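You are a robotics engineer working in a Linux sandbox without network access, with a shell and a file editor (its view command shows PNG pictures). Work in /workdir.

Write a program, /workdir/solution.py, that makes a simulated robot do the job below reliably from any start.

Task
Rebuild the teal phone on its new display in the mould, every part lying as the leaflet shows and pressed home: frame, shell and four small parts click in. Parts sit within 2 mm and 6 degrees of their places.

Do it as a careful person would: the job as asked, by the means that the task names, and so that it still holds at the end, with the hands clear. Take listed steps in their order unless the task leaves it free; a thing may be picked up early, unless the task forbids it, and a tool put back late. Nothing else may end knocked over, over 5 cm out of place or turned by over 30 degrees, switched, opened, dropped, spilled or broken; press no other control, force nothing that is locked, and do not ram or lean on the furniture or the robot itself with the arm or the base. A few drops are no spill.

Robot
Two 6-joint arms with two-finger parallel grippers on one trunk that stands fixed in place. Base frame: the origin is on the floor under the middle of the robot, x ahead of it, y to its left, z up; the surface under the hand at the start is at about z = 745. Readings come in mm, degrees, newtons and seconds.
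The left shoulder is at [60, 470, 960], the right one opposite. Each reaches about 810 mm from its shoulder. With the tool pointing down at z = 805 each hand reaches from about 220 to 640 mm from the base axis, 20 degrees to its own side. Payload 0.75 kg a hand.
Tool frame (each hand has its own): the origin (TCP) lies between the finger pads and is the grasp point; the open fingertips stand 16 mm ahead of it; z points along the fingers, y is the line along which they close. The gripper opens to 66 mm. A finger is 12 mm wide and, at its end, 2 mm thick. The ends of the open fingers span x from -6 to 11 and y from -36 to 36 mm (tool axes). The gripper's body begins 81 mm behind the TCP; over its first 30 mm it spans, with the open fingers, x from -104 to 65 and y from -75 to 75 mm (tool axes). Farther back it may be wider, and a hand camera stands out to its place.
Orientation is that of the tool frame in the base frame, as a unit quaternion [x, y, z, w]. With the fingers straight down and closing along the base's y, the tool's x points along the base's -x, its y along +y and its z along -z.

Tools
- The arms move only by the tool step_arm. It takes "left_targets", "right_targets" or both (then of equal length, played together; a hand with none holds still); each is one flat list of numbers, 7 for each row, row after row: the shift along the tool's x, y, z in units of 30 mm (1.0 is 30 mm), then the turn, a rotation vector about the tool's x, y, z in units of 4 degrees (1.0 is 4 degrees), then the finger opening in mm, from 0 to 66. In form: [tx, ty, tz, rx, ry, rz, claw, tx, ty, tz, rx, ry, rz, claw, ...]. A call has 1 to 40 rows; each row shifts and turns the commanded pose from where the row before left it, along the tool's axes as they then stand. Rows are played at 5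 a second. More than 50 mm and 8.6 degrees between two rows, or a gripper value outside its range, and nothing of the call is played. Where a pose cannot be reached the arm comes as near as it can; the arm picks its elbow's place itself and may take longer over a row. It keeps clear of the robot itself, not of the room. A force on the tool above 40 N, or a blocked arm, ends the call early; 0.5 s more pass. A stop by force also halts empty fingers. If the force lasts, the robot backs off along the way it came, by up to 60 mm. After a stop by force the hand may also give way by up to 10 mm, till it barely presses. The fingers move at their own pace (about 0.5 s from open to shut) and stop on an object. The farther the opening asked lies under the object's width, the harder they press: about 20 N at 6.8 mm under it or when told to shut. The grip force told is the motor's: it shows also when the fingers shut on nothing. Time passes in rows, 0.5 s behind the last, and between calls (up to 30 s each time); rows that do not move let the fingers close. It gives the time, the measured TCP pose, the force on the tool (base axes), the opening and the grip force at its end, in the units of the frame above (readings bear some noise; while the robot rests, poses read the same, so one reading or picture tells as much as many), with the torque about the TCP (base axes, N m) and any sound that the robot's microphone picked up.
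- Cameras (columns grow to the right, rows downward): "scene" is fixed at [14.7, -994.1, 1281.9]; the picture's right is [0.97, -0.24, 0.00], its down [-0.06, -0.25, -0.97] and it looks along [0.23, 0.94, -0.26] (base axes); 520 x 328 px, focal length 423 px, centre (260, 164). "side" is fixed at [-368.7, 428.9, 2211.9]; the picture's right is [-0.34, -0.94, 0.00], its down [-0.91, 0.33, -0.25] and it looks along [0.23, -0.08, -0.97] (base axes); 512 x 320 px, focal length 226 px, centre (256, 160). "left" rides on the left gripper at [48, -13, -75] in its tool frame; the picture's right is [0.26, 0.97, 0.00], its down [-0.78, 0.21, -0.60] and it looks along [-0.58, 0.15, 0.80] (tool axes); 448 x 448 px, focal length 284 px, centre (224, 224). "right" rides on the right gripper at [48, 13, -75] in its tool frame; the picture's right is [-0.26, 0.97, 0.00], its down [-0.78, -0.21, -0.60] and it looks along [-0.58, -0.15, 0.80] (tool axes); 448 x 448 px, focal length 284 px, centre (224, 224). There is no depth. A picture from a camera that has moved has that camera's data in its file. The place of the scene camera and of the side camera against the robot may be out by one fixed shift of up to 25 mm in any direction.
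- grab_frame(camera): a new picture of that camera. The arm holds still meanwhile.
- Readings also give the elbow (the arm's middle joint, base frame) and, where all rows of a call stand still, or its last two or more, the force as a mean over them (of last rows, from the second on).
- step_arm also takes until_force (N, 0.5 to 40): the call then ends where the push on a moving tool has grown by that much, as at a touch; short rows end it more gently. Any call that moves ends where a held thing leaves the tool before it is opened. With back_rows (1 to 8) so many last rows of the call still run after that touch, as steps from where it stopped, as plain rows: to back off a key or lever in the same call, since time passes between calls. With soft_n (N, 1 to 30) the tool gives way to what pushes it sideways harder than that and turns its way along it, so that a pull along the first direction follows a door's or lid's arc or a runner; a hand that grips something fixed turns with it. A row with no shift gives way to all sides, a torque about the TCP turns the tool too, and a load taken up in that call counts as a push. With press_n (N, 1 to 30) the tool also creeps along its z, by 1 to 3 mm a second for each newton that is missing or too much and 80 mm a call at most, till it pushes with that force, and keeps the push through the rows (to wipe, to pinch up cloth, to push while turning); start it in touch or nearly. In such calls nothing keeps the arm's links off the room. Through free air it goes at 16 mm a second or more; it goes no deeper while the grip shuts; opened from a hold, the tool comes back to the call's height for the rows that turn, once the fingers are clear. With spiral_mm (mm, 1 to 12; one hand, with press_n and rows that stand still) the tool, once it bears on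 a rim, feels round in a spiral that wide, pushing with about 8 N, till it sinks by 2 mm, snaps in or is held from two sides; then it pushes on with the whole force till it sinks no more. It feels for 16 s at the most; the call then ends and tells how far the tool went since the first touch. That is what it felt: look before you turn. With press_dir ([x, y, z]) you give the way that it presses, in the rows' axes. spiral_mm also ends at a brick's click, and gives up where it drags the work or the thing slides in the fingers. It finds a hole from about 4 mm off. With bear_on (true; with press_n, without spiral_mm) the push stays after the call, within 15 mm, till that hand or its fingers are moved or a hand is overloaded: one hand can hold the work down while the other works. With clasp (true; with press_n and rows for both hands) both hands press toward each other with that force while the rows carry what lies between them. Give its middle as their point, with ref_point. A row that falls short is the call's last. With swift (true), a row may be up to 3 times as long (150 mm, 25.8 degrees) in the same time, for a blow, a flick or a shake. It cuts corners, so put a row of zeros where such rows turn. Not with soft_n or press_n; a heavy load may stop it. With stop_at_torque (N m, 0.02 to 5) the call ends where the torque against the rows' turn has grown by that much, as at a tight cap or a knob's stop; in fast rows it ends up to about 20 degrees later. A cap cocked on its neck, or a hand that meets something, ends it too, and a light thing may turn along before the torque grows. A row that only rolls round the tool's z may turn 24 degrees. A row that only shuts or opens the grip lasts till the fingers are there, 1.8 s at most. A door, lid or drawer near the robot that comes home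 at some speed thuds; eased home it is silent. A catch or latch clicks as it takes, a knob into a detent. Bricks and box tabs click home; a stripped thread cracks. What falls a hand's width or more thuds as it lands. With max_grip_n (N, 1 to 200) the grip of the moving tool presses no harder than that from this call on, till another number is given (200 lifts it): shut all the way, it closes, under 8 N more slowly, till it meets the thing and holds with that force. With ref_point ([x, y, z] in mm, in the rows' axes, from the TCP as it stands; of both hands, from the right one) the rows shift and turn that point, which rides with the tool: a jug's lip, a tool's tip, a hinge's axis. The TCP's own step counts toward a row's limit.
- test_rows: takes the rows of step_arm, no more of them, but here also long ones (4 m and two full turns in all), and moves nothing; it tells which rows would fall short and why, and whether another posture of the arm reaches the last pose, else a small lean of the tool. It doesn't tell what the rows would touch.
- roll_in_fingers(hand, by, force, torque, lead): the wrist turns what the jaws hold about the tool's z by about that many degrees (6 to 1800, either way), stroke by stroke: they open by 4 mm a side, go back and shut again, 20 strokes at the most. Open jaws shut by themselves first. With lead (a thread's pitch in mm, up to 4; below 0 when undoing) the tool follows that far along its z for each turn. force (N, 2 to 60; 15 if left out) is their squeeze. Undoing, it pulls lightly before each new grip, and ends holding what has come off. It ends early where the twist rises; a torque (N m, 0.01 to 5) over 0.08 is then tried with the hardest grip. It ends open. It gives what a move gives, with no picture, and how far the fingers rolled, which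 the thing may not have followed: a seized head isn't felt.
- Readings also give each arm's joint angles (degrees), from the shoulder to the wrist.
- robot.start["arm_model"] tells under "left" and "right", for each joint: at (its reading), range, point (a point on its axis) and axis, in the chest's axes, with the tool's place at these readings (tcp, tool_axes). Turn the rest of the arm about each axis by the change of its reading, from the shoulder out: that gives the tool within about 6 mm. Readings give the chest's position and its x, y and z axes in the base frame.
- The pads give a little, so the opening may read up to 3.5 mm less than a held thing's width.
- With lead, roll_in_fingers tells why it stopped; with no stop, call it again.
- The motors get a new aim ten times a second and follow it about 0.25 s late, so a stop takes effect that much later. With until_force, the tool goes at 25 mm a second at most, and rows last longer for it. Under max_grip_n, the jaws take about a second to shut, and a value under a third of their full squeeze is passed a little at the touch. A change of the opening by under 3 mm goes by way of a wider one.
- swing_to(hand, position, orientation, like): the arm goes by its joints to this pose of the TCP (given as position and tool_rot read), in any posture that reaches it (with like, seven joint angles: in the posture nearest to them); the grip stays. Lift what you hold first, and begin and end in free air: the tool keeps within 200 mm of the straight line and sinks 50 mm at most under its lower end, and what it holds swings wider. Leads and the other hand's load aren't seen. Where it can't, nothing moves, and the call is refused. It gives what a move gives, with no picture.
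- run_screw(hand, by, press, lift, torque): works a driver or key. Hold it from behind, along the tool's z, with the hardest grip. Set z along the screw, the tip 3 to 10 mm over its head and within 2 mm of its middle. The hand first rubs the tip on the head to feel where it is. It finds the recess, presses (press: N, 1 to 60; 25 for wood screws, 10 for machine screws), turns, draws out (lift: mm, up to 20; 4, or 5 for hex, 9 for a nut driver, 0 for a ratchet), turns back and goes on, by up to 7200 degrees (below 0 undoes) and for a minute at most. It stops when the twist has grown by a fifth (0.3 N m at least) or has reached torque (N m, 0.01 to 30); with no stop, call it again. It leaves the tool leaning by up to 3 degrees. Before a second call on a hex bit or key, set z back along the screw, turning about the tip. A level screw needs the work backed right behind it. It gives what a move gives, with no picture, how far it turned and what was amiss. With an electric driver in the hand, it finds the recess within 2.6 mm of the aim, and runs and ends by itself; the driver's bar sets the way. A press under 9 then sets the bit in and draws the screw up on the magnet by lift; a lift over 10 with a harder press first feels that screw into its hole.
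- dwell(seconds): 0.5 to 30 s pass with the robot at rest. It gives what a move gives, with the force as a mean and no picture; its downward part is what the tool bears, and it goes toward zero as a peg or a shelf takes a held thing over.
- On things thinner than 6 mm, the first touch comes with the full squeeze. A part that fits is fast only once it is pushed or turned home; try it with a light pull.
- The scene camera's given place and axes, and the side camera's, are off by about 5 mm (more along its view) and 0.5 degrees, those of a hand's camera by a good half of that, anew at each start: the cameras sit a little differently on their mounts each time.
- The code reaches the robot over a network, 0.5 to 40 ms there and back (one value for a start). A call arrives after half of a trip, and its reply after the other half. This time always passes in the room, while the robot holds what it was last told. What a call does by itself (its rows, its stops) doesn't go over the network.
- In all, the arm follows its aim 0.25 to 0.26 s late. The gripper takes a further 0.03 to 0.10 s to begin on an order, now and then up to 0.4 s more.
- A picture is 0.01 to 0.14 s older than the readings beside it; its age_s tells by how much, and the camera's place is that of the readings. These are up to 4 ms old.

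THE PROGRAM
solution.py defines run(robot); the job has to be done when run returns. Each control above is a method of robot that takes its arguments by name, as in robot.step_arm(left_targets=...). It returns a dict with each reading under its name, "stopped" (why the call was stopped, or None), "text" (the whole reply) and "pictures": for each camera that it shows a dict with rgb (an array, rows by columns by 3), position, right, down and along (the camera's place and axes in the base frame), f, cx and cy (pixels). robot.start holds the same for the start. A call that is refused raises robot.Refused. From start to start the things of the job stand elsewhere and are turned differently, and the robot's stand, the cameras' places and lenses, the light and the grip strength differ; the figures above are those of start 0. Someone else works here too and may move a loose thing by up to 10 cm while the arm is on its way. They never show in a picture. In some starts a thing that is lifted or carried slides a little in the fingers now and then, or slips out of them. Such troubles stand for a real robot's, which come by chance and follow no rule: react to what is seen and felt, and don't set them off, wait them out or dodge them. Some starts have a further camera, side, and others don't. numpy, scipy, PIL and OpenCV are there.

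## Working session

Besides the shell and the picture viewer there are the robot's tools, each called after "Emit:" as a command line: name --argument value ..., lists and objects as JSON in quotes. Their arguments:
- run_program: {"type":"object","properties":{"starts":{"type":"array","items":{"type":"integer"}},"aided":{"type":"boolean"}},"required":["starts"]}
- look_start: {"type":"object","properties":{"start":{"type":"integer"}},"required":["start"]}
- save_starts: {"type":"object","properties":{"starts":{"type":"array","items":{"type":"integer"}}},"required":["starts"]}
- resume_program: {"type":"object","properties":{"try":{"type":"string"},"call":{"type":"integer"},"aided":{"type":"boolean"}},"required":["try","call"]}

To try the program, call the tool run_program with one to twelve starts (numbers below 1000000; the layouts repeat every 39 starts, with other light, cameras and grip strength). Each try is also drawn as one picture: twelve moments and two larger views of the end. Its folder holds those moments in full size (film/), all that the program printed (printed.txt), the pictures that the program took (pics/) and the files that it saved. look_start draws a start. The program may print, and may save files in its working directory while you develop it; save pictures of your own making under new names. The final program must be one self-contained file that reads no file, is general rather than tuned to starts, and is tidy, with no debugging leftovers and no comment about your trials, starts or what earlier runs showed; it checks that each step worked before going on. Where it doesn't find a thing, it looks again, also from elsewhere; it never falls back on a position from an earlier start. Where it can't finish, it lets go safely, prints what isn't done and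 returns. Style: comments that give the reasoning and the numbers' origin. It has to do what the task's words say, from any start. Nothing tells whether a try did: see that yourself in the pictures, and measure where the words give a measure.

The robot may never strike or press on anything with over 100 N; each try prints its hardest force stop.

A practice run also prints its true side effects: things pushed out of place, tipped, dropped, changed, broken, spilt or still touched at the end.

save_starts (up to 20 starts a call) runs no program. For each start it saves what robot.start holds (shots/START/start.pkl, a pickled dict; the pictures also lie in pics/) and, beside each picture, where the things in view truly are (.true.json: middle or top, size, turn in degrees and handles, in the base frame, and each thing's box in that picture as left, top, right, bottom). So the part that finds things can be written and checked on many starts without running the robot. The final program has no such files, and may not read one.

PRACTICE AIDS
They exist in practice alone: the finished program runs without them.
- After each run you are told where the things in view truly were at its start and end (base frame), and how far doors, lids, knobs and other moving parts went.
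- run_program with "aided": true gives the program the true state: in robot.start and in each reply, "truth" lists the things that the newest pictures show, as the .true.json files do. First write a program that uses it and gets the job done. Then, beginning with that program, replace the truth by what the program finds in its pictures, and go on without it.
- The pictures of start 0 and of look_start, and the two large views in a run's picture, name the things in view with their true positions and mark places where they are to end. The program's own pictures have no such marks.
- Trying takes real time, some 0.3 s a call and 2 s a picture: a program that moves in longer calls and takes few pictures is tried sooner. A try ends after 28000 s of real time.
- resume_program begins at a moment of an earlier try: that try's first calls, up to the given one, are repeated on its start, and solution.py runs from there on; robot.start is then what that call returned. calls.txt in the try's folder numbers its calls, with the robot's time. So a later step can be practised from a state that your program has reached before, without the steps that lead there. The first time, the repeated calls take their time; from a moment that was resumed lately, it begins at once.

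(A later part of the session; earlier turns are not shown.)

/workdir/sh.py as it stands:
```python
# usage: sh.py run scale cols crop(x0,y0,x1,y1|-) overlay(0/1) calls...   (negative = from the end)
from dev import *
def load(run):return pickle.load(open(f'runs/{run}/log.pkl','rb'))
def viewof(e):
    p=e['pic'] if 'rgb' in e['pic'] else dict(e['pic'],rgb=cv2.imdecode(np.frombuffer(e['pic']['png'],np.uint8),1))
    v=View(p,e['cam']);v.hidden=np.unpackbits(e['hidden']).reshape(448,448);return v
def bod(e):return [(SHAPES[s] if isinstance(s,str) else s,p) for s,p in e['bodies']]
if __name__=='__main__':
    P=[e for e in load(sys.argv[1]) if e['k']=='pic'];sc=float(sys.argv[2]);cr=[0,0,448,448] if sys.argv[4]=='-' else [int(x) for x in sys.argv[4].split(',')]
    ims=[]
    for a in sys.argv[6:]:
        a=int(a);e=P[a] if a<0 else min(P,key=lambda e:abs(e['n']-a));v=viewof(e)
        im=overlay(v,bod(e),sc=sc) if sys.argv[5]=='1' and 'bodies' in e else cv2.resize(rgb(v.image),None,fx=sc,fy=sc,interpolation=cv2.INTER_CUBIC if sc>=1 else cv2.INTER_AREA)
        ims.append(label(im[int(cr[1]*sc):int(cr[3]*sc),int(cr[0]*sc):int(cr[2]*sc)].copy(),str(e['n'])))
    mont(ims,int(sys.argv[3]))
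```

```bash
cd /workdir; cat src/h_job.py
```

```text
# ---------------------------------------------------------------- the job

# The steps in the leaflet's order.
# host, at: what a part lies on, and where. yaw: 0 or 180 grips across its width, 90 along its length.
# depth: how far the fingertips stay over its underside (enough to clear the pockets' 1.1 mm rims, where it is thick enough).
# lead: the height over its place at which it meets its guides. stop: the height down to which it goes freely while held.
Step = namedtuple('Step', 'part host at yaw depth lead stop clicks')
STEPS = [Step('display', 'mould', (0, 0, 23), 0, -1.4, 4.5, 0, False),
         Step('frame', 'display', (0, 0, 2.05), 0, -0.9, 3.5, 1.3, True),
         Step('vib', 'frame', (-55.4, 18.6, 1.2), 180, 1.8, 1.1, 0, False),
         Step('selfie', 'frame', (-55.4, -15, 1.5), 180, 1.7, 1.1, 0, False),
         Step('ear', 'frame', (-55.4, 2.05, 1), 90, 1.7, 1.1, 0, False),
         Step('main', 'frame', (-34.35, 0, 1), 180, -0.6, 3.5, 2, False),
         Step('shield', 'main', (-3, -9, 1.25), 180, 0.5, 1.8, 1.3, True),
         Step('cam', 'main', (-5.1, 14.05, 1.1), 90, 1.4, 0.8, 0, True),
         Step('charge', 'frame', (49.55, 2.1, 1.3), 0, 1.4, 3.2, 0, False),
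         Step('speaker', 'frame', (49.7, -18.5, 1.4), 90, 2, 1.1, 0, True),
         Step('jack', 'frame', (52.3, 20.05, 1.3), 0, 2, 1.1, 0, False),
         Step('batt', 'frame', (8.55, 0, 1.5), 0, 2, 1.1, 0, False),
         Step('shell', 'frame', (0, 0, 1.5), 0, 2, 3, 1, True),
         Step('glass', 'shell', (-39.5, 14, 6.55), 180, 1.1, 0.8, 0, True)]

# Neither hand reaches both the module rest and the mould where they stand, so both are slid here for the work.
WORK = dict(mould=flat(285, -38, TABLE, -90), modules=flat(440, -280, TABLE, -90))
EXPECTED = dict(panels=(500, 340), mould=(530, 120), modules=(500, -130))  # where to look first


HANDLES = dict(charge=-1)  # the slab to grip, if not the body: this board's edges end too near the next pockets' rims

# tool: its pose in the part's axes. proper: whether the part can be put in its place while so held.
Grasp = namedtuple('Grasp', 'tool width opening proper')


def grasps(step):
    """The ways to grip a part, each with its drawback as a number."""
    slab = SHAPES[step.part][HANDLES.get(step.part, 0)]
    for swivel, drawback in ((0, 0), (-180, 1), (90, 3), (-90, 3)):
        yaw = step.yaw + swivel
        length, width = slab.plan[2:4][::-1 if yaw % 180 else 1]
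        for shift in (0, -0.23, 0.23):
            for gap in (12, 8, 6, 4.5):
                if width + gap < 68:
                    tool = gripping(flat(*slab.plan[:2], 0, yaw) @ flat(x=shift * length), 0, step.depth)
                    proper = swivel % 180 == 0 or REPEATS.get(step.part, 180) < 180
                    yield Grasp(tool, width, min(width + gap, 66), proper), drawback + 6 * abs(shift) + 8 / gap + 3 * (not proper)


class Job:
    def __init__(self, robot):
        self.bench, self.left, self.right = Bench(), Hand(robot, 'left'), Hand(robot, 'right')
        self.busy, self.home, self.done = None, {}, []
        self.gripped = None  # the held part's pose in the tool when it was gripped, or last seen to have slid

    def use(self, hand):
        """Only one hand is over the work at a time; the other waits far to its own side."""
        if self.busy not in (hand, None):
            self.busy.travel(pose((330, -420 * self.busy.mirror, 950), DOWN))
        self.busy = hand
        return hand

    def prepare(self):
        for hand in (self.left, self.right):
            for x, y in ((350, 400), (430, 330), (330, 250)):
                hand.swing(pose((x, -y * hand.mirror, 950), DOWN))
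                views = []
                for opening in (40, 66):
                    hand.fingers(opening)
                    views.append(hand.look())
                if hand.calibrate(views) > 0.75:
                    break
        for station, hand in (('panels', self.left), ('mould', self.left), ('modules', self.right)):
            self.bench.locate(self.use(hand), station, EXPECTED[station])
            self.home[station] = hand.place[station]
        self.slide(self.right, 'modules', WORK['modules'])
        self.slide(self.left, 'mould', WORK['mould'])
        self.right.place['mould'] = self.left.place['mould']
        self.right.loosen('mould', 15, 6, 3)
        self.right.unsure.add('mould')

    def slide(self, hand, station, goal):
        """Slide a station over the table: a rest by the fingertips' friction on a bare spot, the heavier mould gripped."""
        if station != 'mould':
            handle, yaw, span = ((48, -52, 4.3), 90, 0) if station == 'modules' else ((0, -45, 4.1), 90, 0)
        elif 'display' in self.done:
            handle, yaw, span = (0, 0, 23), 0, 59
        else:
            handle, yaw, span = (-20, 0, 17.5), 0, 44

        def tool(place, lean):
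            return gripping(place @ flat(*handle), yaw, 0, lean)

        start = self.use(hand).place[station]
        goal = flat(*goal[:2, 3], start[2, 3], yaw_of(goal))
        lean = max(range(-40, 41, 5), key=lambda a: min(30, *(hand.spare(tool(p, a)) for p in (start, goal))) - abs(a) / 10)
        hand.grip = opening = min(span + 14, 66) if span else 30
        hand.travel(hand.above(tool(start, lean), 40))
        self.bench.confirm(hand, station)
        start = hand.place[station]
        hand.run_in(tool(start, lean), 20)
        left = hand.creep(tool(start, lean), 0 if span else -3)
        hand.relax()
        if span:
            hand.fingers(0)
        log('slide', station, lean, left, hand.opening)
        hand.haul(flat(*goal[:2, 3], start[2, 3], yaw_of(goal)) @ inv(start), 2 if span else 4)
        hand.fingers(opening)
        hand.rise(40)
        self.bench.locate(hand, station, goal[:2, 3])
        log('now', station, hand.place[station][:3, 3], yaw_of(hand.place[station]), hand.bias)

    def seat(self, step):
        """A part's place in the mould's axes."""
        return self.bench.parts['mould'].get(step.host, np.eye(4)) @ flat(*step.at)

    def choose_grasp(self, hand, step, place, relief):
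        """The best grasp for which the fingers have room, raised as far as the ground demands; None if there is none."""
        # The fingertips must catch at least the last 0.7 mm of the part's flank.
        headroom = max(slab.z1 for slab in SHAPES[step.part][:1] + SHAPES[step.part][-1:] if slab.z1 > slab.z0) - 0.7 - step.depth
        choices = []
        for grasp, drawback in grasps(step):
            points = carry(place @ grasp.tool, fingers_and_body(grasp.opening, grasp.width))
            lift = max(0, (relief.sure[relief.cell(points)] - points[:, 2]).max())
            if lift < headroom and hand.spare(place @ grasp.tool) > 10:
                choices.append((drawback + 2 * lift, grasp._replace(tool=flat(z=lift) @ grasp.tool)))
        return min(choices, key=lambda choice: choice[0])[1] if choices else None

    def fetch(self, hand, step):
        """Bring a part from wherever it lies to just over its place, or else one stage nearer to that."""
        bench, part = self.bench, step.part
        station = bench.station_of(part)
        if radius(part) < 14 and tilt_of(bench.parts[station][part]) < 12:  # too slight a tilt to be sure of in so small a part
            bench.parts[station][part] = level(bench.parts[station][part])
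        place, relief = hand.place[station] @ bench.parts[station][part], bench.relief(hand, part)
        if tilt_of(place) > 60:
            raise Stuck(f'the {NAMES[part]} has turned over')
        grasp = self.choose_grasp(hand, step, place, relief)
        log('grasp', part, *(() if grasp is None else (carry(grasp.tool, TIP), yaw_of(grasp.tool), *grasp[1:])))
        if grasp and grasp.proper:
            goal = hand.place['mould'] @ self.seat(step)
        else:
            goal = flat(*relief.clearing(part, place, 12), yaw_of(place))
        route = relief.route(part, place, goal, hand.shoulder)
        bench.survey(hand, part, route)
        if not grasp:
            return self.pull_clear(hand, part, place, goal)
        self.pick(hand, part, grasp)
        self.convey(hand, goal, route, relief)
        if not grasp.proper:
            self.lay_down(hand, goal)

    def pull_clear(self, hand, part, place, goal):
        """Slide a part that can't be gripped to a clearing, with the fingertips on its lower side."""
        body = SHAPES[part][0]
        downhill = -place[2, :2] / (norm(place[2, :2]) + 0.03)
        spot = carry(place, np.r_[0.3 * downhill * body.plan[2:4], body.z1])
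        yaws = np.arange(-180, 180, 15)
        points = np.array([carry(gripping(flat(*spot), yaw), fingers_and_body(0, 0)) for yaw in yaws])
        room = np.minimum(points[..., 2] - self.bench.relief(hand, part).at(points), 3).sum(1)
        touch = gripping(flat(*spot), max(zip(room, yaws), key=lambda one: one[0] + min(hand.spare(gripping(flat(*spot), one[1])), 60))[1])
        hand.travel(hand.above(touch, 30), TABLE + 45)
        hand.fingers(0)
        hand.run_in(touch, 14)
        hand.creep(touch, -4)
        log('pull', part, hand.tip - spot, hand.bearing(), (goal - place)[:2, 3])
        hand.relax()
        hand.haul(flat(*(goal - place)[:2, 3]), 3)
        hand.rise(30)
        del self.bench.parts[self.bench.station_of(part)][part]
        raise Astray(goal)

    def lay_down(self, hand, place):
        """Set the held part on level ground, to be gripped anew."""
        hand.go(hand.above(place @ inv(hand.held), 24))
        hand.run_in(place @ inv(hand.held), 12)
        hand.creep(place @ inv(hand.held), -2)
        hand.relax()
        hand.part = None
        hand.fingers(hand.opening + 9)
        hand.rise(30)
        raise Astray(place)

    def pick(self, hand, part, grasp):
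        bench = self.bench
        station = bench.station_of(part)
        lying = bench.parts[station]

        def goal():
            return hand.place[station] @ lying[part] @ grasp.tool

        def check(without=None):
            view, known = bench.watch(hand, station, without)
            at, fit = bench.measure([view], station, part, lying[part], LYING)
            if not known and fit.share < 0.6 and np.abs(lying[part][:2, 3]).max() < 90:
                hand.unsure.add(station)
                raise Trouble(f'the {NAMES[station]} is not where it was')
            if fit.share < 0.3:
                raise Astray(hand.place[station] @ lying.pop(part))
            lying[part] = at

        hand.grip = grasp.opening
        hand.travel(hand.above(goal(), 28), TABLE + 45, max_grip_n=200)
        check(part)
        hand.run_in(goal(), 14)
        check()
        left = hand.creep(goal(), 0.15)
        if hand.bearing() < 2.5 or left > 2.5:  # else the fingertips are on what the part lies on, and best stay there
            hand.relax()
        log('at part', part, twist(inv(goal()) @ hand.tool), left, hand.bearing())
        hand.fingers(0, 8)
        if hand.bearing() > 0:
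            hand.relax()
        if not -2.5 < hand.opening - grasp.width < 1.5:
            log('MISSED', hand.opening)
            hand.fingers(grasp.opening)
            hand.rise(30)
            raise Astray(hand.place[station] @ lying.pop(part))
        bench.watch(hand, station, part)
        # The fingers centre and square the part; only its place along them and its pitch are as it lay.
        off = twist(inv(hand.tool) @ goal()) * (1, 0, 1, 0, 1, 0)
        hand.part, hand.held, hand.span = part, untwist(off) @ inv(grasp.tool), hand.opening
        self.gripped = hand.held
        del lying[part]
        log('gripped', hand.opening - grasp.width, off[::2])
        hand.rise(9)

    def convey(self, hand, goal, route, relief):
        """Carry the held part along a route, 8 mm over whatever lies beneath, so that a slip is only a short fall."""
        start = hand.tool @ hand.held
        waist, *_, wrist = hand.joints(goal @ inv(hand.held)) - hand.joints(hand.tool)
        swivel = waist - wrist + wrap(yaw_of(goal) - yaw_of(start) - waist + wrist)  # the way round that the wrist allows
        count = 4 * int(np.ceil(max(length_of(route) / 20, abs(swivel) / 12, 1))) + 1
        places = [flat(*point, 0, yaw_of(start) + swivel * k) for point, k in zip(along(route, count), np.linspace(0, 1, count))]
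        ground = [relief.under(hand.part, place, 8).max() for place in places]
        for k in range(0, count, 4):
            place = flat(z=max(ground[max(k - 4, 0):k + 5]) + 8) @ places[k]
            hand.go(place @ inv(hand.held))
            hop(self, hand, k, count, place)

    def check_grip(self, hand, view):
        """See in a picture taken at the mould how the held part sits in the fingers."""
        tool = inv(hand.place['mould']) @ hand.tool
        axes = np.kron(np.eye(2), self.gripped[:3, :3].T)
        (firm, as_gripped), (slid, as_slid) = (
            self.bench.measure([view], 'mould', hand.part, tool @ self.gripped, axes @ leeway @ axes.T)
            for leeway in (spread(0.3, 0.1, 0.2, 0.3, 1, 0.3), spread(3, 0.1, 2, 0.3, 6, 0.3)))
        # A looser fit always gains a few edge points by chance; only a clear gain means that the part has slid.
        if as_slid.share > 0.5 and as_slid.count > 1.3 * as_gripped.count + 4:
            hand.held = self.gripped = inv(tool) @ slid
            log('SLID', hand.part)
        elif as_gripped.share > 0.5:
            hand.held = inv(tool) @ firm

    def put(self, hand, step):
        """Set the held part into its place. A landing is good to about 0.5 mm, so it may take a few."""
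        def goal(height=0):
            return flat(z=height) @ hand.place['mould'] @ self.seat(step) @ inv(hand.held)

        def miss():
            return (inv(hand.place['mould'] @ self.seat(step)) @ hand.tool @ hand.held)[:3, 3]

        clicks = self.clicks()
        hand.travel(hand.above(goal(step.lead), 26), TABLE + 40, 25)
        for tries_left in range(4, -1, -1):
            self.check_grip(hand, self.bench.confirm(hand, 'mould'))
            hand.run_in(goal(step.lead), 14)
            self.check_grip(hand, self.bench.confirm(hand, 'mould'))
            hand.creep(goal(step.lead))
            log('at lead', step.part, miss(), hand.bearing())
            if self.clicks() == clicks:
                hand.creep(goal(), -1, False)
            log('down', miss(), hand.bearing())
            for _ in range(4 if step.clicks else 1):
                if self.clicks() == clicks and hand.bearing() < 7:
                    hand.push(1.5)
                    log('  push', miss(), hand.bearing())
            hand.relax()
            log('relaxed', miss(), hand.bearing())
            self.check_grip(hand, self.bench.watch(hand, 'mould')[0])
            aside, high = np.abs(miss()[:2]).max(), miss()[2] - step.stop
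            log('seen', miss(), truth(step.part))
            if self.clicks() > clicks or aside < 0.4 or aside < 1 and high < 0.6 or not tries_left:
                break
            hand.rise(24)
        hand.part = None
        hand.fingers(hand.span + 7)
        log('opened', hand.opening - hand.span)
        self.bench.parts['mould'][step.part] = self.seat(step)
        hand.rise(22)

    def clicks(self):
        return self.left.clicks + self.right.clicks

    def inspect(self, hand, step):
        """Measure a part in the mould from two opposite sides. Gives how far its corners lie beside and over their places."""
        lying, views = self.bench.parts['mould'], []
        hand.grip = 66
        for yaw in (step.yaw, step.yaw - 180):
            hand.travel(gripping(hand.place['mould'] @ self.seat(step), yaw, 22 + radius(step.part) / 2) @ flat(x=12), TABLE + 45)
            views.append(self.bench.confirm(hand, 'mould', step.part))
        lying.pop(step.part)
        if lying:
            self.bench.follow_phone(views[-1])
        at, fit = self.bench.measure(views, 'mould', step.part, self.seat(step), PROPPED)
        if fit.share < 0.45:
            raise Astray(hand.place['mould'] @ self.seat(step))
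        lying[step.part] = at
        off = corners(step.part, inv(self.seat(step)) @ at) - corners(step.part, np.eye(4))
        log('INSPECT', step.part, fit.share, twist(inv(self.seat(step)) @ at), np.abs(off[:, :2]).max(), off[:, 2].max(), truth(step.part))
        return np.abs(off[:, :2]).max(), off[:, 2].max()

    def press(self, hand, step, clicks):
        """Press on a part's middle with the shut fingertips until so many clips hold. Too much force springs a clip again."""
        top = max(slab.z1 for slab in SHAPES[step.part] if not slab.wall and norm(slab.plan[:2]) < 1)
        goal = gripping(level(hand.place['mould'] @ self.bench.parts['mould'][step.part]), step.yaw - 180, top)
        hand.travel(hand.above(goal, 28), TABLE + 45)
        hand.fingers(0)
        hand.run_in(goal, 10)
        hand.creep(goal, -3)
        log('touch', step.part, hand.tip - carry(goal, TIP), hand.bearing())
        for _ in range(8 if radius(step.part) > 50 else 4):
            if self.clicks() < clicks:
                hand.push(1.5)
                log('  press', hand.tip - carry(goal, TIP), hand.bearing())
        hand.relax()
        hand.rise(22)

    def fit(self, step):
        """Do one step of the leaflet, and see that it is done."""
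        bench, part = self.bench, step.part
        hand = self.use(self.left if part in WAITING['panels'] else self.right)
        clicks, presses, last = self.clicks() + step.clicks, 0, None
        for _ in range(24):
            try:
                for station in sorted(hand.unsure):
                    bench.locate(hand, station, hand.place[station][:2, 3])
                if hand.part:
                    presses = 0
                    self.put(hand, step)
                elif not bench.station_of(part):
                    bench.seek(hand, part, last)
                elif bench.station_of(part) != 'mould' or norm((bench.parts['mould'][part] - self.seat(step))[:3, 3]) > 5:
                    self.reach_for(hand, step)
                    self.fetch(hand, step)
                else:
                    aside, high = self.inspect(hand, step)
                    at = bench.parts['mould'][part]
                    if self.clicks() >= clicks and (step.clicks or aside < 1.2 and high < 1.0):
                        bench.parts['mould'][part] = flat(*at[:2, 3], self.seat(step)[2, 3], yaw_of(at))
                        self.done.append(part)
                        return
                    if self.clicks() < clicks and aside < 1.5 and presses < 2:
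                        presses += 1
                        self.press(hand, step, clicks)
                    else:
                        log('AGAIN', part)
                        self.fetch(hand, step)
            except Trouble as trouble:
                log('TROUBLE', part, type(trouble).__name__, trouble.args[0][:3, 3] if isinstance(trouble, Astray) else trouble)
                if isinstance(trouble, Astray):
                    last = trouble.args[0]
                hand.swing(flat(z=max(15, TABLE + 70 - hand.tip[2])) @ hand.pose)
        raise Stuck(f'the {NAMES[part]} could not be fitted')

    def reach_for(self, hand, step):
        """Get ready to fetch a part: pull its rest nearer if need be, and look at the mould, which a panel will hide."""
        station = self.bench.station_of(step.part)
        lying = hand.place[station] @ self.bench.parts[station][step.part]
        short = 60 - hand.spare(gripping(level(lying), step.yaw, 30))
        if short > 5 and station == 'panels':
            self.slide(hand, station, flat(*-(short + 15) * hand.outward(lying[:3, 3])) @ hand.place[station])
        if step.part in ('display', 'shell', 'glass') and station != 'mould':
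            hand.travel(hand.above(gripping(hand.place['mould'] @ self.seat(step), step.yaw), 60), TABLE + 80)
            self.bench.confirm(hand, 'mould')

    def tidy(self):
        for station, hand in (('panels', self.left), ('mould', self.left), ('modules', self.right)):
            if norm((hand.place[station] - self.home[station])[:2, 3]) > 20:
                self.slide(hand, station, self.home[station])
        self.use(None)
```

```bash
cd /workdir; cat src/z_dev.py x10.py x8.py; cat st.py
```

```text
import pickle,time
LOG=[];HANDS={}
def fmt(a):
    if isinstance(a,np.ndarray):return '['+' '.join(f'{x:.2f}' if abs(x)<10 else f'{x:.1f}' for x in a.ravel())+']'
    return f'{a:.2f}' if isinstance(a,(float,np.floating)) else str(a)
CALLS=[0,0.]
def log(*a):
    s=f'{CALLS[0]} {CALLS[1]:.0f}s '+' '.join(fmt(x) for x in a);LOG.append(dict(k='log',s=s))
    with open('log.txt','a') as f:f.write(s+'\n')
_note=Arm.note
def note(self,reply):
    _note(self,reply)
    if reply is self.robot.start and not hasattr(self,'command'):return
    CALLS[0]+=1;CALLS[1]=reply['t']
    extra=[l for l in reply['text'].split('\n') if not l.startswith(('t:','truth','picture','left_','right_','chest ','left joints','right joints'))]
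    if extra or reply.get('stopped'):log('TEXT',extra,reply.get('stopped'))
    LOG.append(dict(k='arm',n=CALLS[0],t=reply['t'],h=self.side,pose=self.pose,tool=self.tool,cmd=self.command,F=self.force,M=np.array(reply[self.side+'_torque']),q=reply[self.side+'_joint angles'],op=self.opening,grip=self.grip,ff=reply[self.side+'_finger_force']))
Arm.note=note
_look=Hand.look
def look(self):
    v=_look(self);CALLS[0]+=1
    v.entry=dict(k='pic',n=CALLS[0],h=self.side,pic=dict(png=cv2.imencode('.png',np.rint(v.image**2-12).astype(np.uint8))[1].tobytes(),f=v.focal,cx=224,cy=224,position=v.told[:3,3],right=v.told[:3,0],down=v.told[:3,1],along=v.told[:3,2]),cam=v.camera,hidden=np.packbits(v.hidden),tool=self.tool,pose=self.pose,mount=self.mount,op=self.opening,tag='')
    LOG.append(v.entry);return v
Hand.look=look
_listen=Arm.listen
def listen(self,reply):
    _listen(self,reply)
    if reply.get('truth') and reply.get('pictures'):
        T=reply['truth'];T=T['things'] if isinstance(T,dict) else T
        LOG.append(dict(k='truth',n=CALLS[0]+1,things=T))
        for t in T:TRUTH[t['name']]=t
Arm.listen=listen
TRUTH={}
TN=dict(display='small display',frame='mid frame',vib='vibration motor',selfie='selfie camera',ear='earpiece',main='main board',shield='shield lid',cam='main camera',charge='charging board',speaker='loudspeaker',jack='headphone jack',batt='slim battery',shell='teal phone shell',glass='camera glass')
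def truth(part):
    t=TRUTH.get(TN[part]);return 'T' if t is None else f"T {t['centre']} yaw {t['yaw']} tilt {t.get('tilt')} {t.get('foot_top_z')}"

def save(job,name):
    rb=job.left.robot;st={}
    for h in(job.left,job.right):st[h.side]={k:v for k,v in h.__dict__.items() if k!='robot'}
    st['job']={k:v for k,v in job.__dict__.items() if k not in('left','right','bench')};st['parts']=job.bench.parts;st['calls']=list(CALLS)
    pickle.dump(st,open(f'state_{name}.pkl','wb'));log('SAVED',name)
def restore(robot,path):
    st=pickle.load(open(path,'rb'));job=Job.__new__(Job);job.__dict__.update(st['job']);job.bench=Bench();job.bench.parts=st['parts'];CALLS[:]=st['calls']
    for side in('left','right'):
        h=Hand.__new__(Hand);h.__dict__.update(st[side]);h.robot=robot;setattr(job,side,h)
    return job
def dump():
    names={id(v):k for k,v in SHAPES.items()}
    for e in LOG:
        if 'bodies' in e:e['bodies']=[(names.get(id(s),s),p) for s,p in e['bodies']]
    pickle.dump(LOG,open('log.pkl','wb'))
DROP=dict(p=0,n={},rng=np.random.default_rng(1),at=None)
def hop(job,hand,k,count,place):
    e=((hand.tool@hand.held)-place)[:3,3];DROP.setdefault('e',[]).append(e)
    if k==0:
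        DROP['e']=[e];DROP['at']=None
        if DROP['n'].get(hand.part,0)<2 and count>12 and DROP['rng'].random()<DROP['p']:DROP['at']=4*DROP['rng'].integers(0,count//4+1)
    if k==count-1:E=np.array(DROP['e']);log('carried',count//4,'z',E[:,2].min(),E[:,2].max(),'xy',np.abs(E[:,:2]).max())
    if k==DROP['at']:
        r=DROP['rng'];DROP['n'][hand.part]=DROP['n'].get(hand.part,0)+1
        hand.go(flat(*r.uniform(-8,8,2),r.uniform(1,6))@place@flat(yaw=r.normal()*8)@inv(hand.held))
        log('DROPTEST',hand.part,k//4,count//4);hand.part=None;hand.fingers(min(66,hand.span+20));raise Astray(hand.tool@hand.held)
_add=Stray.add
def add(self,view,bodies,before=None):
    LOG.append(dict(k='add',part=self.part,first=not self.views,n=view.entry['n'],cam=view.camera,hidden=np.packbits(view.hidden),bodies=bodies,table=self.relief.table,
        before=before and (before.entry['n'],before.camera,np.packbits(before.hidden))))
    _add(self,view,bodies,before)
Stray.add=add
_guesses=Stray.guesses
def guesses(self,centres,reach):
    t=time.process_time();G=_guesses(self,centres,reach);LOG.append(dict(k='guesses',centres=centres,reach=reach,G=G,n=CALLS[0],t=time.process_time()-t));return G
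Stray.guesses=guesses
def run(robot):
  try:
    seed=int(abs(robot.start['left_position'][0])*10+abs(robot.start['right_position'][1])*10);DROP['rng']=np.random.default_rng(seed)
    DROP['p']=0.6*(seed%2);log('MODE',DROP['p'])
    J=Job(robot);J.prepare()
    for step in STEPS:
        try:J.fit(step)
        except Stuck as e:
            log('STUCK',repr(e))
            if step.part in('display','frame','main','shell'):return
            for h in(J.left,J.right):
                if h.part:h.part=None;h.fingers(66)
            for p in J.bench.parts.values():p.pop(step.part,None)
    J.tidy();log('FINISHED',J.clicks())
  except (Trouble,Stuck) as e:log('STUCK',repr(e))
  except Exception:
    import traceback;log('CRASH',traceback.format_exc())
  finally:dump()
def run(robot):
  try:
    J=Job(robot);J.prepare()
    for step in STEPS:J.fit(step)
    J.tidy();log('FINISHED',J.clicks())
  except (Trouble,Stuck) as e:log('STUCK',repr(e))
  finally:dump()
from st0 import *
def seeks(run):
    L=load(run.replace('_','_start'));pics={e['n']:e for e in L if e['k']=='pic'};out=[];T={}
    for e in L:
        if e['k']=='truth':T.update({t['name']:t for t in e['things']})
        if e['k']=='add':
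            if e['first']:out.append(dict(part=e['part'],n=e['n'],adds=[],G=[],pics=pics))
            out[-1]['adds'].append(e)
        if e['k']=='guesses':out[-1]['G'].append(dict(e,nv=len(out[-1]['adds'])));out[-1]['T']=T.get(TN[out[-1]['part']])
    return out
TN=dict(display='small display',frame='mid frame',vib='vibration motor',selfie='selfie camera',ear='earpiece',main='main board',shield='shield lid',cam='main camera',charge='charging board',speaker='loudspeaker',jack='headphone jack',batt='slim battery',shell='teal phone shell',glass='camera glass')
def vw(s,a):
    v=viewof(dict(s['pics'][a['n']],cam=a['cam'],hidden=a['hidden']));b=a['before'] and viewof(dict(s['pics'][a['before'][0]],cam=a['before'][1],hidden=a['before'][2]))
    return v,b
def crop(v,p,half,size=200):
    c=np.clip(v.project(p),half,448-half).astype(int);im=rgb(v.image)[c[1]-half:c[1]+half,c[0]-half:c[0]+half]
    return (255*(cv2.resize(im,(size,size),interpolation=cv2.INTER_CUBIC)/255.)**.7).astype(np.uint8)
if __name__=='__main__':
    ims=[]
    for a in sys.argv[1:]:
        r,n=a.split(':');s=[s for s in seeks(r) if s['n']<int(n)][-1];g=s['G'][-1]['G'][0][1];half=int(14+radius(s['part'])*2.6)
        print(a,s['part'],[(round(x,1),y[:3,3].round().tolist(),round(tilt_of(y))) for x,y in s['G'][0]['G'][:3]],'|',[(round(x,1),round(tilt_of(y))) for x,y in s['G'][-1]['G']],round(s['G'][0]['t'],1))
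        for ad in s['adds'][-2:]:ims.append(label(crop(vw(s,ad)[0],g[:3,3],min(half,200)),a[4:]))
    mont(ims,8)
```

```bash
cd /workdir; ls runs | tail -12; cat lg.sh; for p in display frame vib selfie ear main shield cam charge speaker jack batt shell glass; do echo "== $p"; grep -h "INSPECT $p" runs/030_*/log.txt | cut -d' ' -f5-13 | head -14; done
```

```text
029_start31
029_start42
030_start0
030_start12
030_start2
030_start26
030_start29
030_start3
030_start31
030_start5
030_start6
030_start7
#!/bin/sh
# lg.sh RUN pattern
grep -E "$2" runs/$1/log.txt | sed -E 's/^([0-9]+) [0-9]+s /\1 /; s/(\.[0-9])[0-9]/\1/g; s/the right tool went since the first touch//; s/\] None/]/' | cut -c1-${3:-130}
== display
0.79 [0.51 -0.12 0.09 0.22 -0.04 -0.07] 0.55 0.25
0.77 [0.34 0.36 0.19 0.06 -0.01 -0.20] 0.58 0.23
0.75 [0.39 0.04 -0.02 0.19 -0.02 -0.08] 0.43 0.11
0.78 [0.14 0.07 -0.23 0.15 -0.23 -0.31] 0.41 0.09
0.76 [0.73 -0.21 -0.11 0.51 0.17 -0.02] 0.74 0.33
0.82 [0.66 -0.38 -0.13 0.12 0.10 -0.09] 0.71 0.04
0.79 [-0.02 0.16 0.06 0.20 0.04 0.17] 0.35 0.20
0.77 [0.56 -0.19 -0.06 0.11 0.06 0.04] 0.58 0.05
0.70 [0.05 0.17 -0.18 -0.04 -0.40 0.29] 0.49 0.28
== frame
0.80 [-1.27 -0.39 0.82 0.32 -0.35 0.13] 1.35 1.35
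0.80 [-1.18 -0.22 -0.33 0.27 -0.32 0.02] 1.20 0.15
0.79 [-1.23 -0.44 -0.30 0.24 -0.40 0.10] 1.30 0.25
0.80 [-0.47 0.37 0.64 0.17 -0.33 0.18] 0.57 1.08
0.81 [-0.77 0.27 -0.55 0.15 -0.29 0.10] 0.82 -0.16
0.81 [-0.09 0.51 0.41 -0.31 -0.08 0.29] 0.84 0.65
0.80 [-0.42 0.25 -0.82 -0.35 0.05 0.29] 0.58 -0.59
0.81 [-0.93 0.54 0.67 0.21 -0.15 -0.20] 1.04 0.93
0.81 [-0.55 0.37 -0.48 0.26 -0.03 -0.04] 0.57 -0.31
0.82 [-0.86 0.58 -0.65 0.43 -0.23 -0.03] 0.88 -0.19
0.81 [-0.63 -0.02 -0.38 0.31 -0.29 -0.11] 0.69 0.08
0.82 [-1.10 0.24 0.64 0.12 -0.17 -0.37] 1.30 0.88
0.82 [-1.00 -0.10 -0.56 0.02 -0.19 -0.18] 1.09 -0.34
0.84 [-0.16 0.16 -0.72 -0.49 0.13 -0.16] 0.35 -0.34
== vib
0.94 [-0.19 0.32 -0.32 -0.22 2.43 0.00] 0.33 -0.15
0.96 [-0.23 -0.14 -0.64 -0.71 2.45 0.00] 0.24 -0.46
0.90 [0.25 0.11 -0.63 -0.72 3.15 0.01] 0.46 -0.40
0.93 [-0.13 -0.22 -1.10 -1.66 1.64 -0.00] 0.22 -0.93
0.93 [-0.33 -0.21 -0.42 0.87 4.56 0.02] 0.34 -0.09
0.86 [0.16 0.00 -0.82 -0.31 4.94 0.01] 0.49 -0.46
== selfie
0.47 [0.78 -0.38 -0.84 1.57 -11.9 0.42] 0.91 0.11
0.53 [-0.11 -0.32 -0.31 0.16 0.34 -1.94] 0.47 -0.27
0.53 [0.84 -0.36 -0.98 1.30 -9.92 1.88] 1.05 -0.20
0.49 [0.30 -0.55 -0.71 0.95 -4.43 -1.07] 0.67 -0.32
0.53 [1.24 -0.14 -0.69 -0.07 -8.18 2.55] 1.46 -0.09
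0.56 [-0.02 -0.09 -0.04 0.28 -1.77 0.67] 0.18 0.11
== ear
0.76 [0.94 -1.58 0.81 -5.48 -13.4 -0.33] 1.63 2.21
0.88 [-0.24 -0.33 -0.13 -1.07 2.71 -0.06] 0.33 0.15
0.83 [0.15 -0.15 -0.06 0.46 -1.83 0.64] 0.22 0.10
0.85 [-0.13 -0.97 0.94 -3.94 3.76 0.45] 1.00 1.62
0.85 [-0.36 -0.41 0.03 0.00 8.24 0.07] 0.42 0.51
0.78 [0.29 0.28 -0.06 0.64 -1.91 -0.42] 0.34 0.13
0.81 [-0.00 -0.08 0.07 0.91 -1.88 0.22] 0.14 0.28
0.87 [0.21 -0.19 0.23 0.16 -3.61 0.91] 0.32 0.45
0.95 [-0.34 -0.35 -0.09 0.18 5.27 -0.31] 0.39 0.23
== main
0.86 [0.01 0.35 0.02 0.88 0.05 -0.93] 0.58 0.42
0.85 [-0.06 0.43 -0.09 -0.63 -0.39 -0.55] 0.58 0.28
0.86 [-0.36 0.49 0.27 -1.17 -0.30 -0.82] 0.72 0.86
0.89 [0.16 0.46 -0.08 -0.68 -0.25 -0.79] 0.66 0.28
0.83 [-0.08 0.36 -0.05 -0.85 -0.40 -0.25] 0.44 0.42
0.87 [0.34 0.45 -0.18 -0.57 0.29 -0.70] 0.65 0.13
0.88 [0.05 0.19 -0.15 0.22 0.52 -0.67] 0.36 0.07
0.88 [-0.17 -0.46 -0.01 -0.43 0.13 0.39] 0.55 0.21
== shield
0.93 [-0.20 0.28 0.87 -0.30 -0.71 0.93] 0.44 1.04
0.96 [-0.01 -0.05 -0.16 -0.47 -1.34 1.17] 0.32 0.14
0.95 [-0.20 0.36 0.96 -0.30 0.01 -0.21] 0.41 1.03
0.99 [-0.07 -0.08 -0.38 -0.34 -0.13 -0.32] 0.14 -0.29
0.95 [0.03 0.21 1.39 -1.28 0.01 0.31] 0.30 1.67
0.99 [0.40 -0.38 0.64 -1.43 -0.25 0.46] 0.51 0.99
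0.96 [0.04 0.46 1.00 -0.86 -0.23 -0.11] 0.51 1.23
0.97 [0.27 -0.38 0.25 -1.00 -0.33 0.43] 0.45 0.52
0.96 [-0.29 0.43 1.19 -0.47 0.28 -0.02] 0.45 1.33
1.00 [-0.08 0.01 0.01 -0.71 0.46 0.10] 0.10 0.24
0.90 [0.06 0.30 0.96 -1.19 -0.65 -0.20] 0.37 1.31
0.87 [0.03 -0.10 0.71 -0.46 -2.06 -0.04] 0.10 1.12
0.97 [-0.09 0.09 -0.06 -0.71 -1.89 0.22] 0.20 0.38
0.92 [1.56 2.63 1.06 -3.53 3.77 4.96] 3.56 2.39
== cam
0.79 [0.23 -0.05 -0.09 -1.19 -3.01 1.03] 0.33 0.32
0.78 [0.33 -0.44 1.13 -0.30 -1.24 0.15] 0.45 1.28
0.71 [0.26 -0.60 -0.39 -2.90 -2.11 -0.41] 0.64 0.09
0.74 [0.29 -0.86 -0.12 -2.46 -1.75 1.07] 0.97 0.29
0.76 [0.31 -0.77 -0.17 -4.06 -2.99 0.68] 0.86 0.50
0.60 [0.23 -0.51 -0.74 -2.45 -1.12 0.56] 0.57 -0.40
0.75 [-0.00 -0.64 0.99 -1.19 4.06 0.88] 0.73 1.50
0.75 [-0.10 -1.03 -0.44 -4.15 -0.51 1.33] 1.18 0.00
0.78 [0.44 -0.27 -0.62 -4.54 -2.00 0.52] 0.48 0.00
0.79 [0.22 -0.31 -0.54 -5.54 -1.64 -0.28] 0.35 0.15
0.77 [0.26 0.24 -0.11 0.04 -2.48 -0.98] 0.36 0.13
== charge
0.88 [0.30 -0.09 -0.33 -1.41 0.38 1.99] 0.69 0.01
0.71 [-0.11 0.23 -0.33 -1.79 0.84 0.98] 0.51 0.16
0.87 [0.07 0.26 -0.20 -0.53 0.21 1.04] 0.47 -0.06
== speaker
0.73 [0.18 0.17 -0.50 0.41 1.15 0.73] 0.35 -0.26
0.73 [0.17 -0.58 1.18 -0.67 -0.02 0.04] 0.58 1.26
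0.72 [0.22 -0.33 0.07 -0.95 -0.51 -0.22] 0.37 0.26
0.78 [-0.32 -0.21 -0.16 -0.83 0.24 0.33] 0.36 -0.02
0.80 [-0.03 -0.11 -0.02 -0.55 -0.12 0.00] 0.12 0.06
0.71 [-0.11 -0.14 0.02 -0.21 -0.75 -0.02] 0.17 0.17
0.73 [0.03 -0.05 0.10 -1.41 -1.24 -0.04] 0.07 0.47
0.73 [0.11 -0.15 -0.27 -0.95 0.02 -0.03] 0.15 -0.16
== jack
0.78 [-0.30 -0.06 0.40 0.12 -1.92 0.34] 0.45 0.64
0.89 [0.13 -0.35 -0.14 -4.64 -0.78 0.47] 0.42 0.21
0.78 [-0.22 0.45 -0.20 -0.22 -1.04 0.32] 0.51 -0.06
0.84 [0.14 -0.33 -0.06 0.17 -1.71 0.42] 0.39 0.15
0.71 [-0.41 0.19 0.07 -1.01 -0.86 1.71] 0.57 0.22
0.79 [-0.16 0.36 0.19 1.57 -0.74 1.33] 0.52 0.37
== batt
0.86 [-0.23 -0.02 -0.79 -0.05 1.49 -0.28] 0.35 -0.08
0.75 [0.13 -0.11 -0.36 -0.13 0.46 -0.40] 0.32 -0.10
0.78 [-0.93 0.06 0.41 -0.92 2.32 -0.54] 1.15 1.82
0.76 [-0.36 -0.25 -0.28 -0.57 0.90 -0.02] 0.36 0.35
0.91 [-0.61 -0.09 0.36 -0.44 3.30 0.09] 0.69 2.04
0.91 [-0.57 -0.03 0.37 0.11 3.32 -0.35] 0.74 1.93
0.92 [-0.62 -0.06 0.24 -0.20 3.34 -0.14] 0.71 1.86
0.86 [-0.25 -0.30 0.25 -0.32 3.29 -0.04] 0.32 1.88
0.82 [0.41 -0.70 1.14 -2.05 -0.88 -0.23] 0.81 2.32
0.89 [-0.45 -0.20 0.09 -0.24 3.56 -0.34] 0.62 1.83
0.90 [-0.56 -0.26 0.26 -0.10 3.37 0.34] 0.74 1.84
0.88 [-0.55 0.18 0.04 0.27 3.99 -0.11] 0.66 1.98
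0.90 [0.40 0.21 -0.82 -0.20 2.05 -0.40] 0.73 0.20
0.81 [-0.31 -0.45 1.34 -2.60 -2.11 0.05] 0.52 3.30
== shell
0.59 [0.30 0.19 -0.26 0.57 -0.59 -0.23] 0.46 0.65
0.67 [-0.70 -0.06 -0.74 -0.00 -0.58 -0.34] 0.94 -0.10
0.67 [-0.03 -0.35 -1.01 0.02 -0.40 -0.22] 0.60 -0.55
0.67 [0.17 -0.12 -0.74 -0.03 -0.37 -0.03] 0.18 -0.31
0.69 [-0.55 -0.21 -0.68 -0.03 -0.48 -0.02] 0.61 -0.13
0.71 [-0.17 -0.28 0.17 0.14 -0.42 -0.41] 0.75 0.70
0.70 [-0.21 -0.27 -0.89 -0.32 -0.24 -0.39] 0.71 -0.47
== glass
1.00 [-0.16 0.05 -0.43 1.16 2.16 -0.01] 0.17 -0.18
1.00 [-0.13 -0.17 -0.79 0.57 3.00 -0.00] 0.19 -0.47
0.97 [0.32 -0.13 -0.70 1.24 2.45 -0.00] 0.44 -0.41
0.97 [0.16 -0.03 -0.63 -0.56 1.92 0.01] 0.25 -0.42
1.00 [0.17 0.30 0.65 1.07 3.19 -0.01] 0.32 1.00
0.99 [-0.13 0.06 -0.52 0.66 3.77 0.00] 0.14 -0.12
```

```bash
cd /workdir; cat st0.py; cat mm.py; cat al.py; ls *.py | tr '\n' ' '
```

```text
from sh import *
def world(L,n,side,part):
    W={}
    for e in L:
        if e['k']=='pic' and e['n']<n and e['h']==side and 'station' in e and e['share']>.55:
            W[e['station']]=(e['tool']@e['mount']@inv(e['cam']),e['bodies'])
    return [(SHAPES[s],p@at) for p,b in W.values() for s,at in b if s!=part],np.mean([p[2,3] for p,b in W.values()])
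def show(v,part,g,half):
    im=cv2.resize(rgb(v.image),None,fx=3,fy=3,interpolation=cv2.INTER_CUBIC)
    for s in SHAPES[part]:
        for z in({s.z1,s.z0} if s is SHAPES[part][0] else {s.z1}):
            cv2.polylines(im,[np.rint(((v.project(carry(g,lifted(outline(*s.plan)[0],z)))+.5)*3-.5)*16).astype(np.int32)],True,(255,0,255) if z else (0,255,255),1,cv2.LINE_AA,4)
    c=np.clip(v.project(g[:3,3]),half,448-half).astype(int)*3;h=half*3
    return cv2.resize(im[c[1]-h:c[1]+h,c[0]-h:c[0]+h],(330,330),interpolation=cv2.INTER_AREA)
if __name__=='__main__':
  ims=[]
  for run,part,n in(('028_start26','selfie',235),('028_start12','display',90),('028_start31','display',88)):
    L=load(run);P=[e for e in L if e['k']=='pic' and e['n']>n and e['tag']=='stray'][:3];side=P[0]['h']
    B,tz=world(L,n,side,part);t=time.time();S=Stray(part,Relief(B,tz))
    for e in P:S.add(View(e['pic'],e['tool']@e['mount']) if 0 else viewof(dict(e,cam=e['tool']@e['mount'])),B)
    last=[e for e in L if e['k']=='arm' and e['n']<=n][-1]['tool'][:3,3]
    G=S.guesses([last],100);print(run,len(S.points),round(time.time()-t,1))
    for s,g in G:print('  ',round(s,2),g[:3,3],round(yaw_of(g)),'tilt',np.degrees(np.arccos(g[2,2])).round())
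    T=[t for e in L if e['k']=='truth' and e['n']>n for t in e['things'] if part in t['name'] and 'mould' not in t['name']];print('  T',T[-1]['centre'],T[-1]['yaw'],T[-1]['tilt'])
    ims+=[show(v,part,G[0][1],int(30+radius(part)*1.3)) for v,_ in S.views]+[show(S.views[0][0],part,G[-1][1],int(30+radius(part)*1.3))]
  mont(ims,4)
# mm.py scale cols crop run:call ...
from sh import *
sc=float(sys.argv[1]);cr=[0,0,448,448] if sys.argv[3]=='-' else [int(x) for x in sys.argv[3].split(',')];ims=[];C={}
for a in sys.argv[4:]:
    r,n=a.split(':');ov=n.endswith('o');n=int(n.rstrip('o'));r=r.replace('_','_start')
    if r not in C:C={r:[e for e in load(r) if e['k']=='pic']}
    e=min(C[r],key=lambda e:abs(e['n']-n));v=viewof(e)
    im=overlay(v,bod(e),sc=sc) if ov and 'bodies' in e else cv2.resize(rgb(v.image),None,fx=sc,fy=sc,interpolation=cv2.INTER_CUBIC if sc>=1 else cv2.INTER_AREA)
    if not ov:im=(255*(im/255.)**.75).astype(np.uint8)
    ims.append(label(im[int(cr[1]*sc):int(cr[3]*sc),int(cr[0]*sc):int(cr[2]*sc)].copy(),f"{r[-2:]}:{e['n']}"))
mont(ims,int(sys.argv[2]))
# al.py run a b : arm log between calls
from sh import *
L=load(sys.argv[1].replace('_','_start'));a,b=int(sys.argv[2]),int(sys.argv[3])
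class R:start={'chest position':[0,0,959.9]}
for e in L:
    if e['k']=='arm' and a<=e['n']<=b:
        A=Arm.__new__(Arm);A.shoulder=np.array([60,-470 if e['h']=='right' else 470,959.9])
        print(e['n'],np.round(carry(e['tool'],TIP),1),'F',e['F'],'op',e['op'],e['ff'],'lag',np.round(A.joints(e['cmd'])-A.joints(e['pose']),2))
    if e['k']=='truth' and a<=e['n']<=b and len(sys.argv)>4:
        print(e['n'],[(t['name'][-7:],t['centre'],t['tilt']) for t in e['things'] if any(k in t['name'] for k in sys.argv[4:])])
al.py an2.py an3.py an4.py an5.py an6.py an7.py an8.py an9.py arm0.py avg.py ba.py ba1.py carry.py cr.py dev.py e1.py e2.py e3.py e4.py fing.py fing2.py geo.py kin.py lf.py lm.py mm.py mont.py o2.py o3.py ortho.py ph.py plot.py reg.py sh.py solution.py st.py st0.py t.py t1.py t2.py t_cal.py t_joint.py t_search.py tab.py tj.py tr.py x1.py x10.py x2.py x3.py x4.py x5.py x6.py x7.py x8.py x9.py 
```

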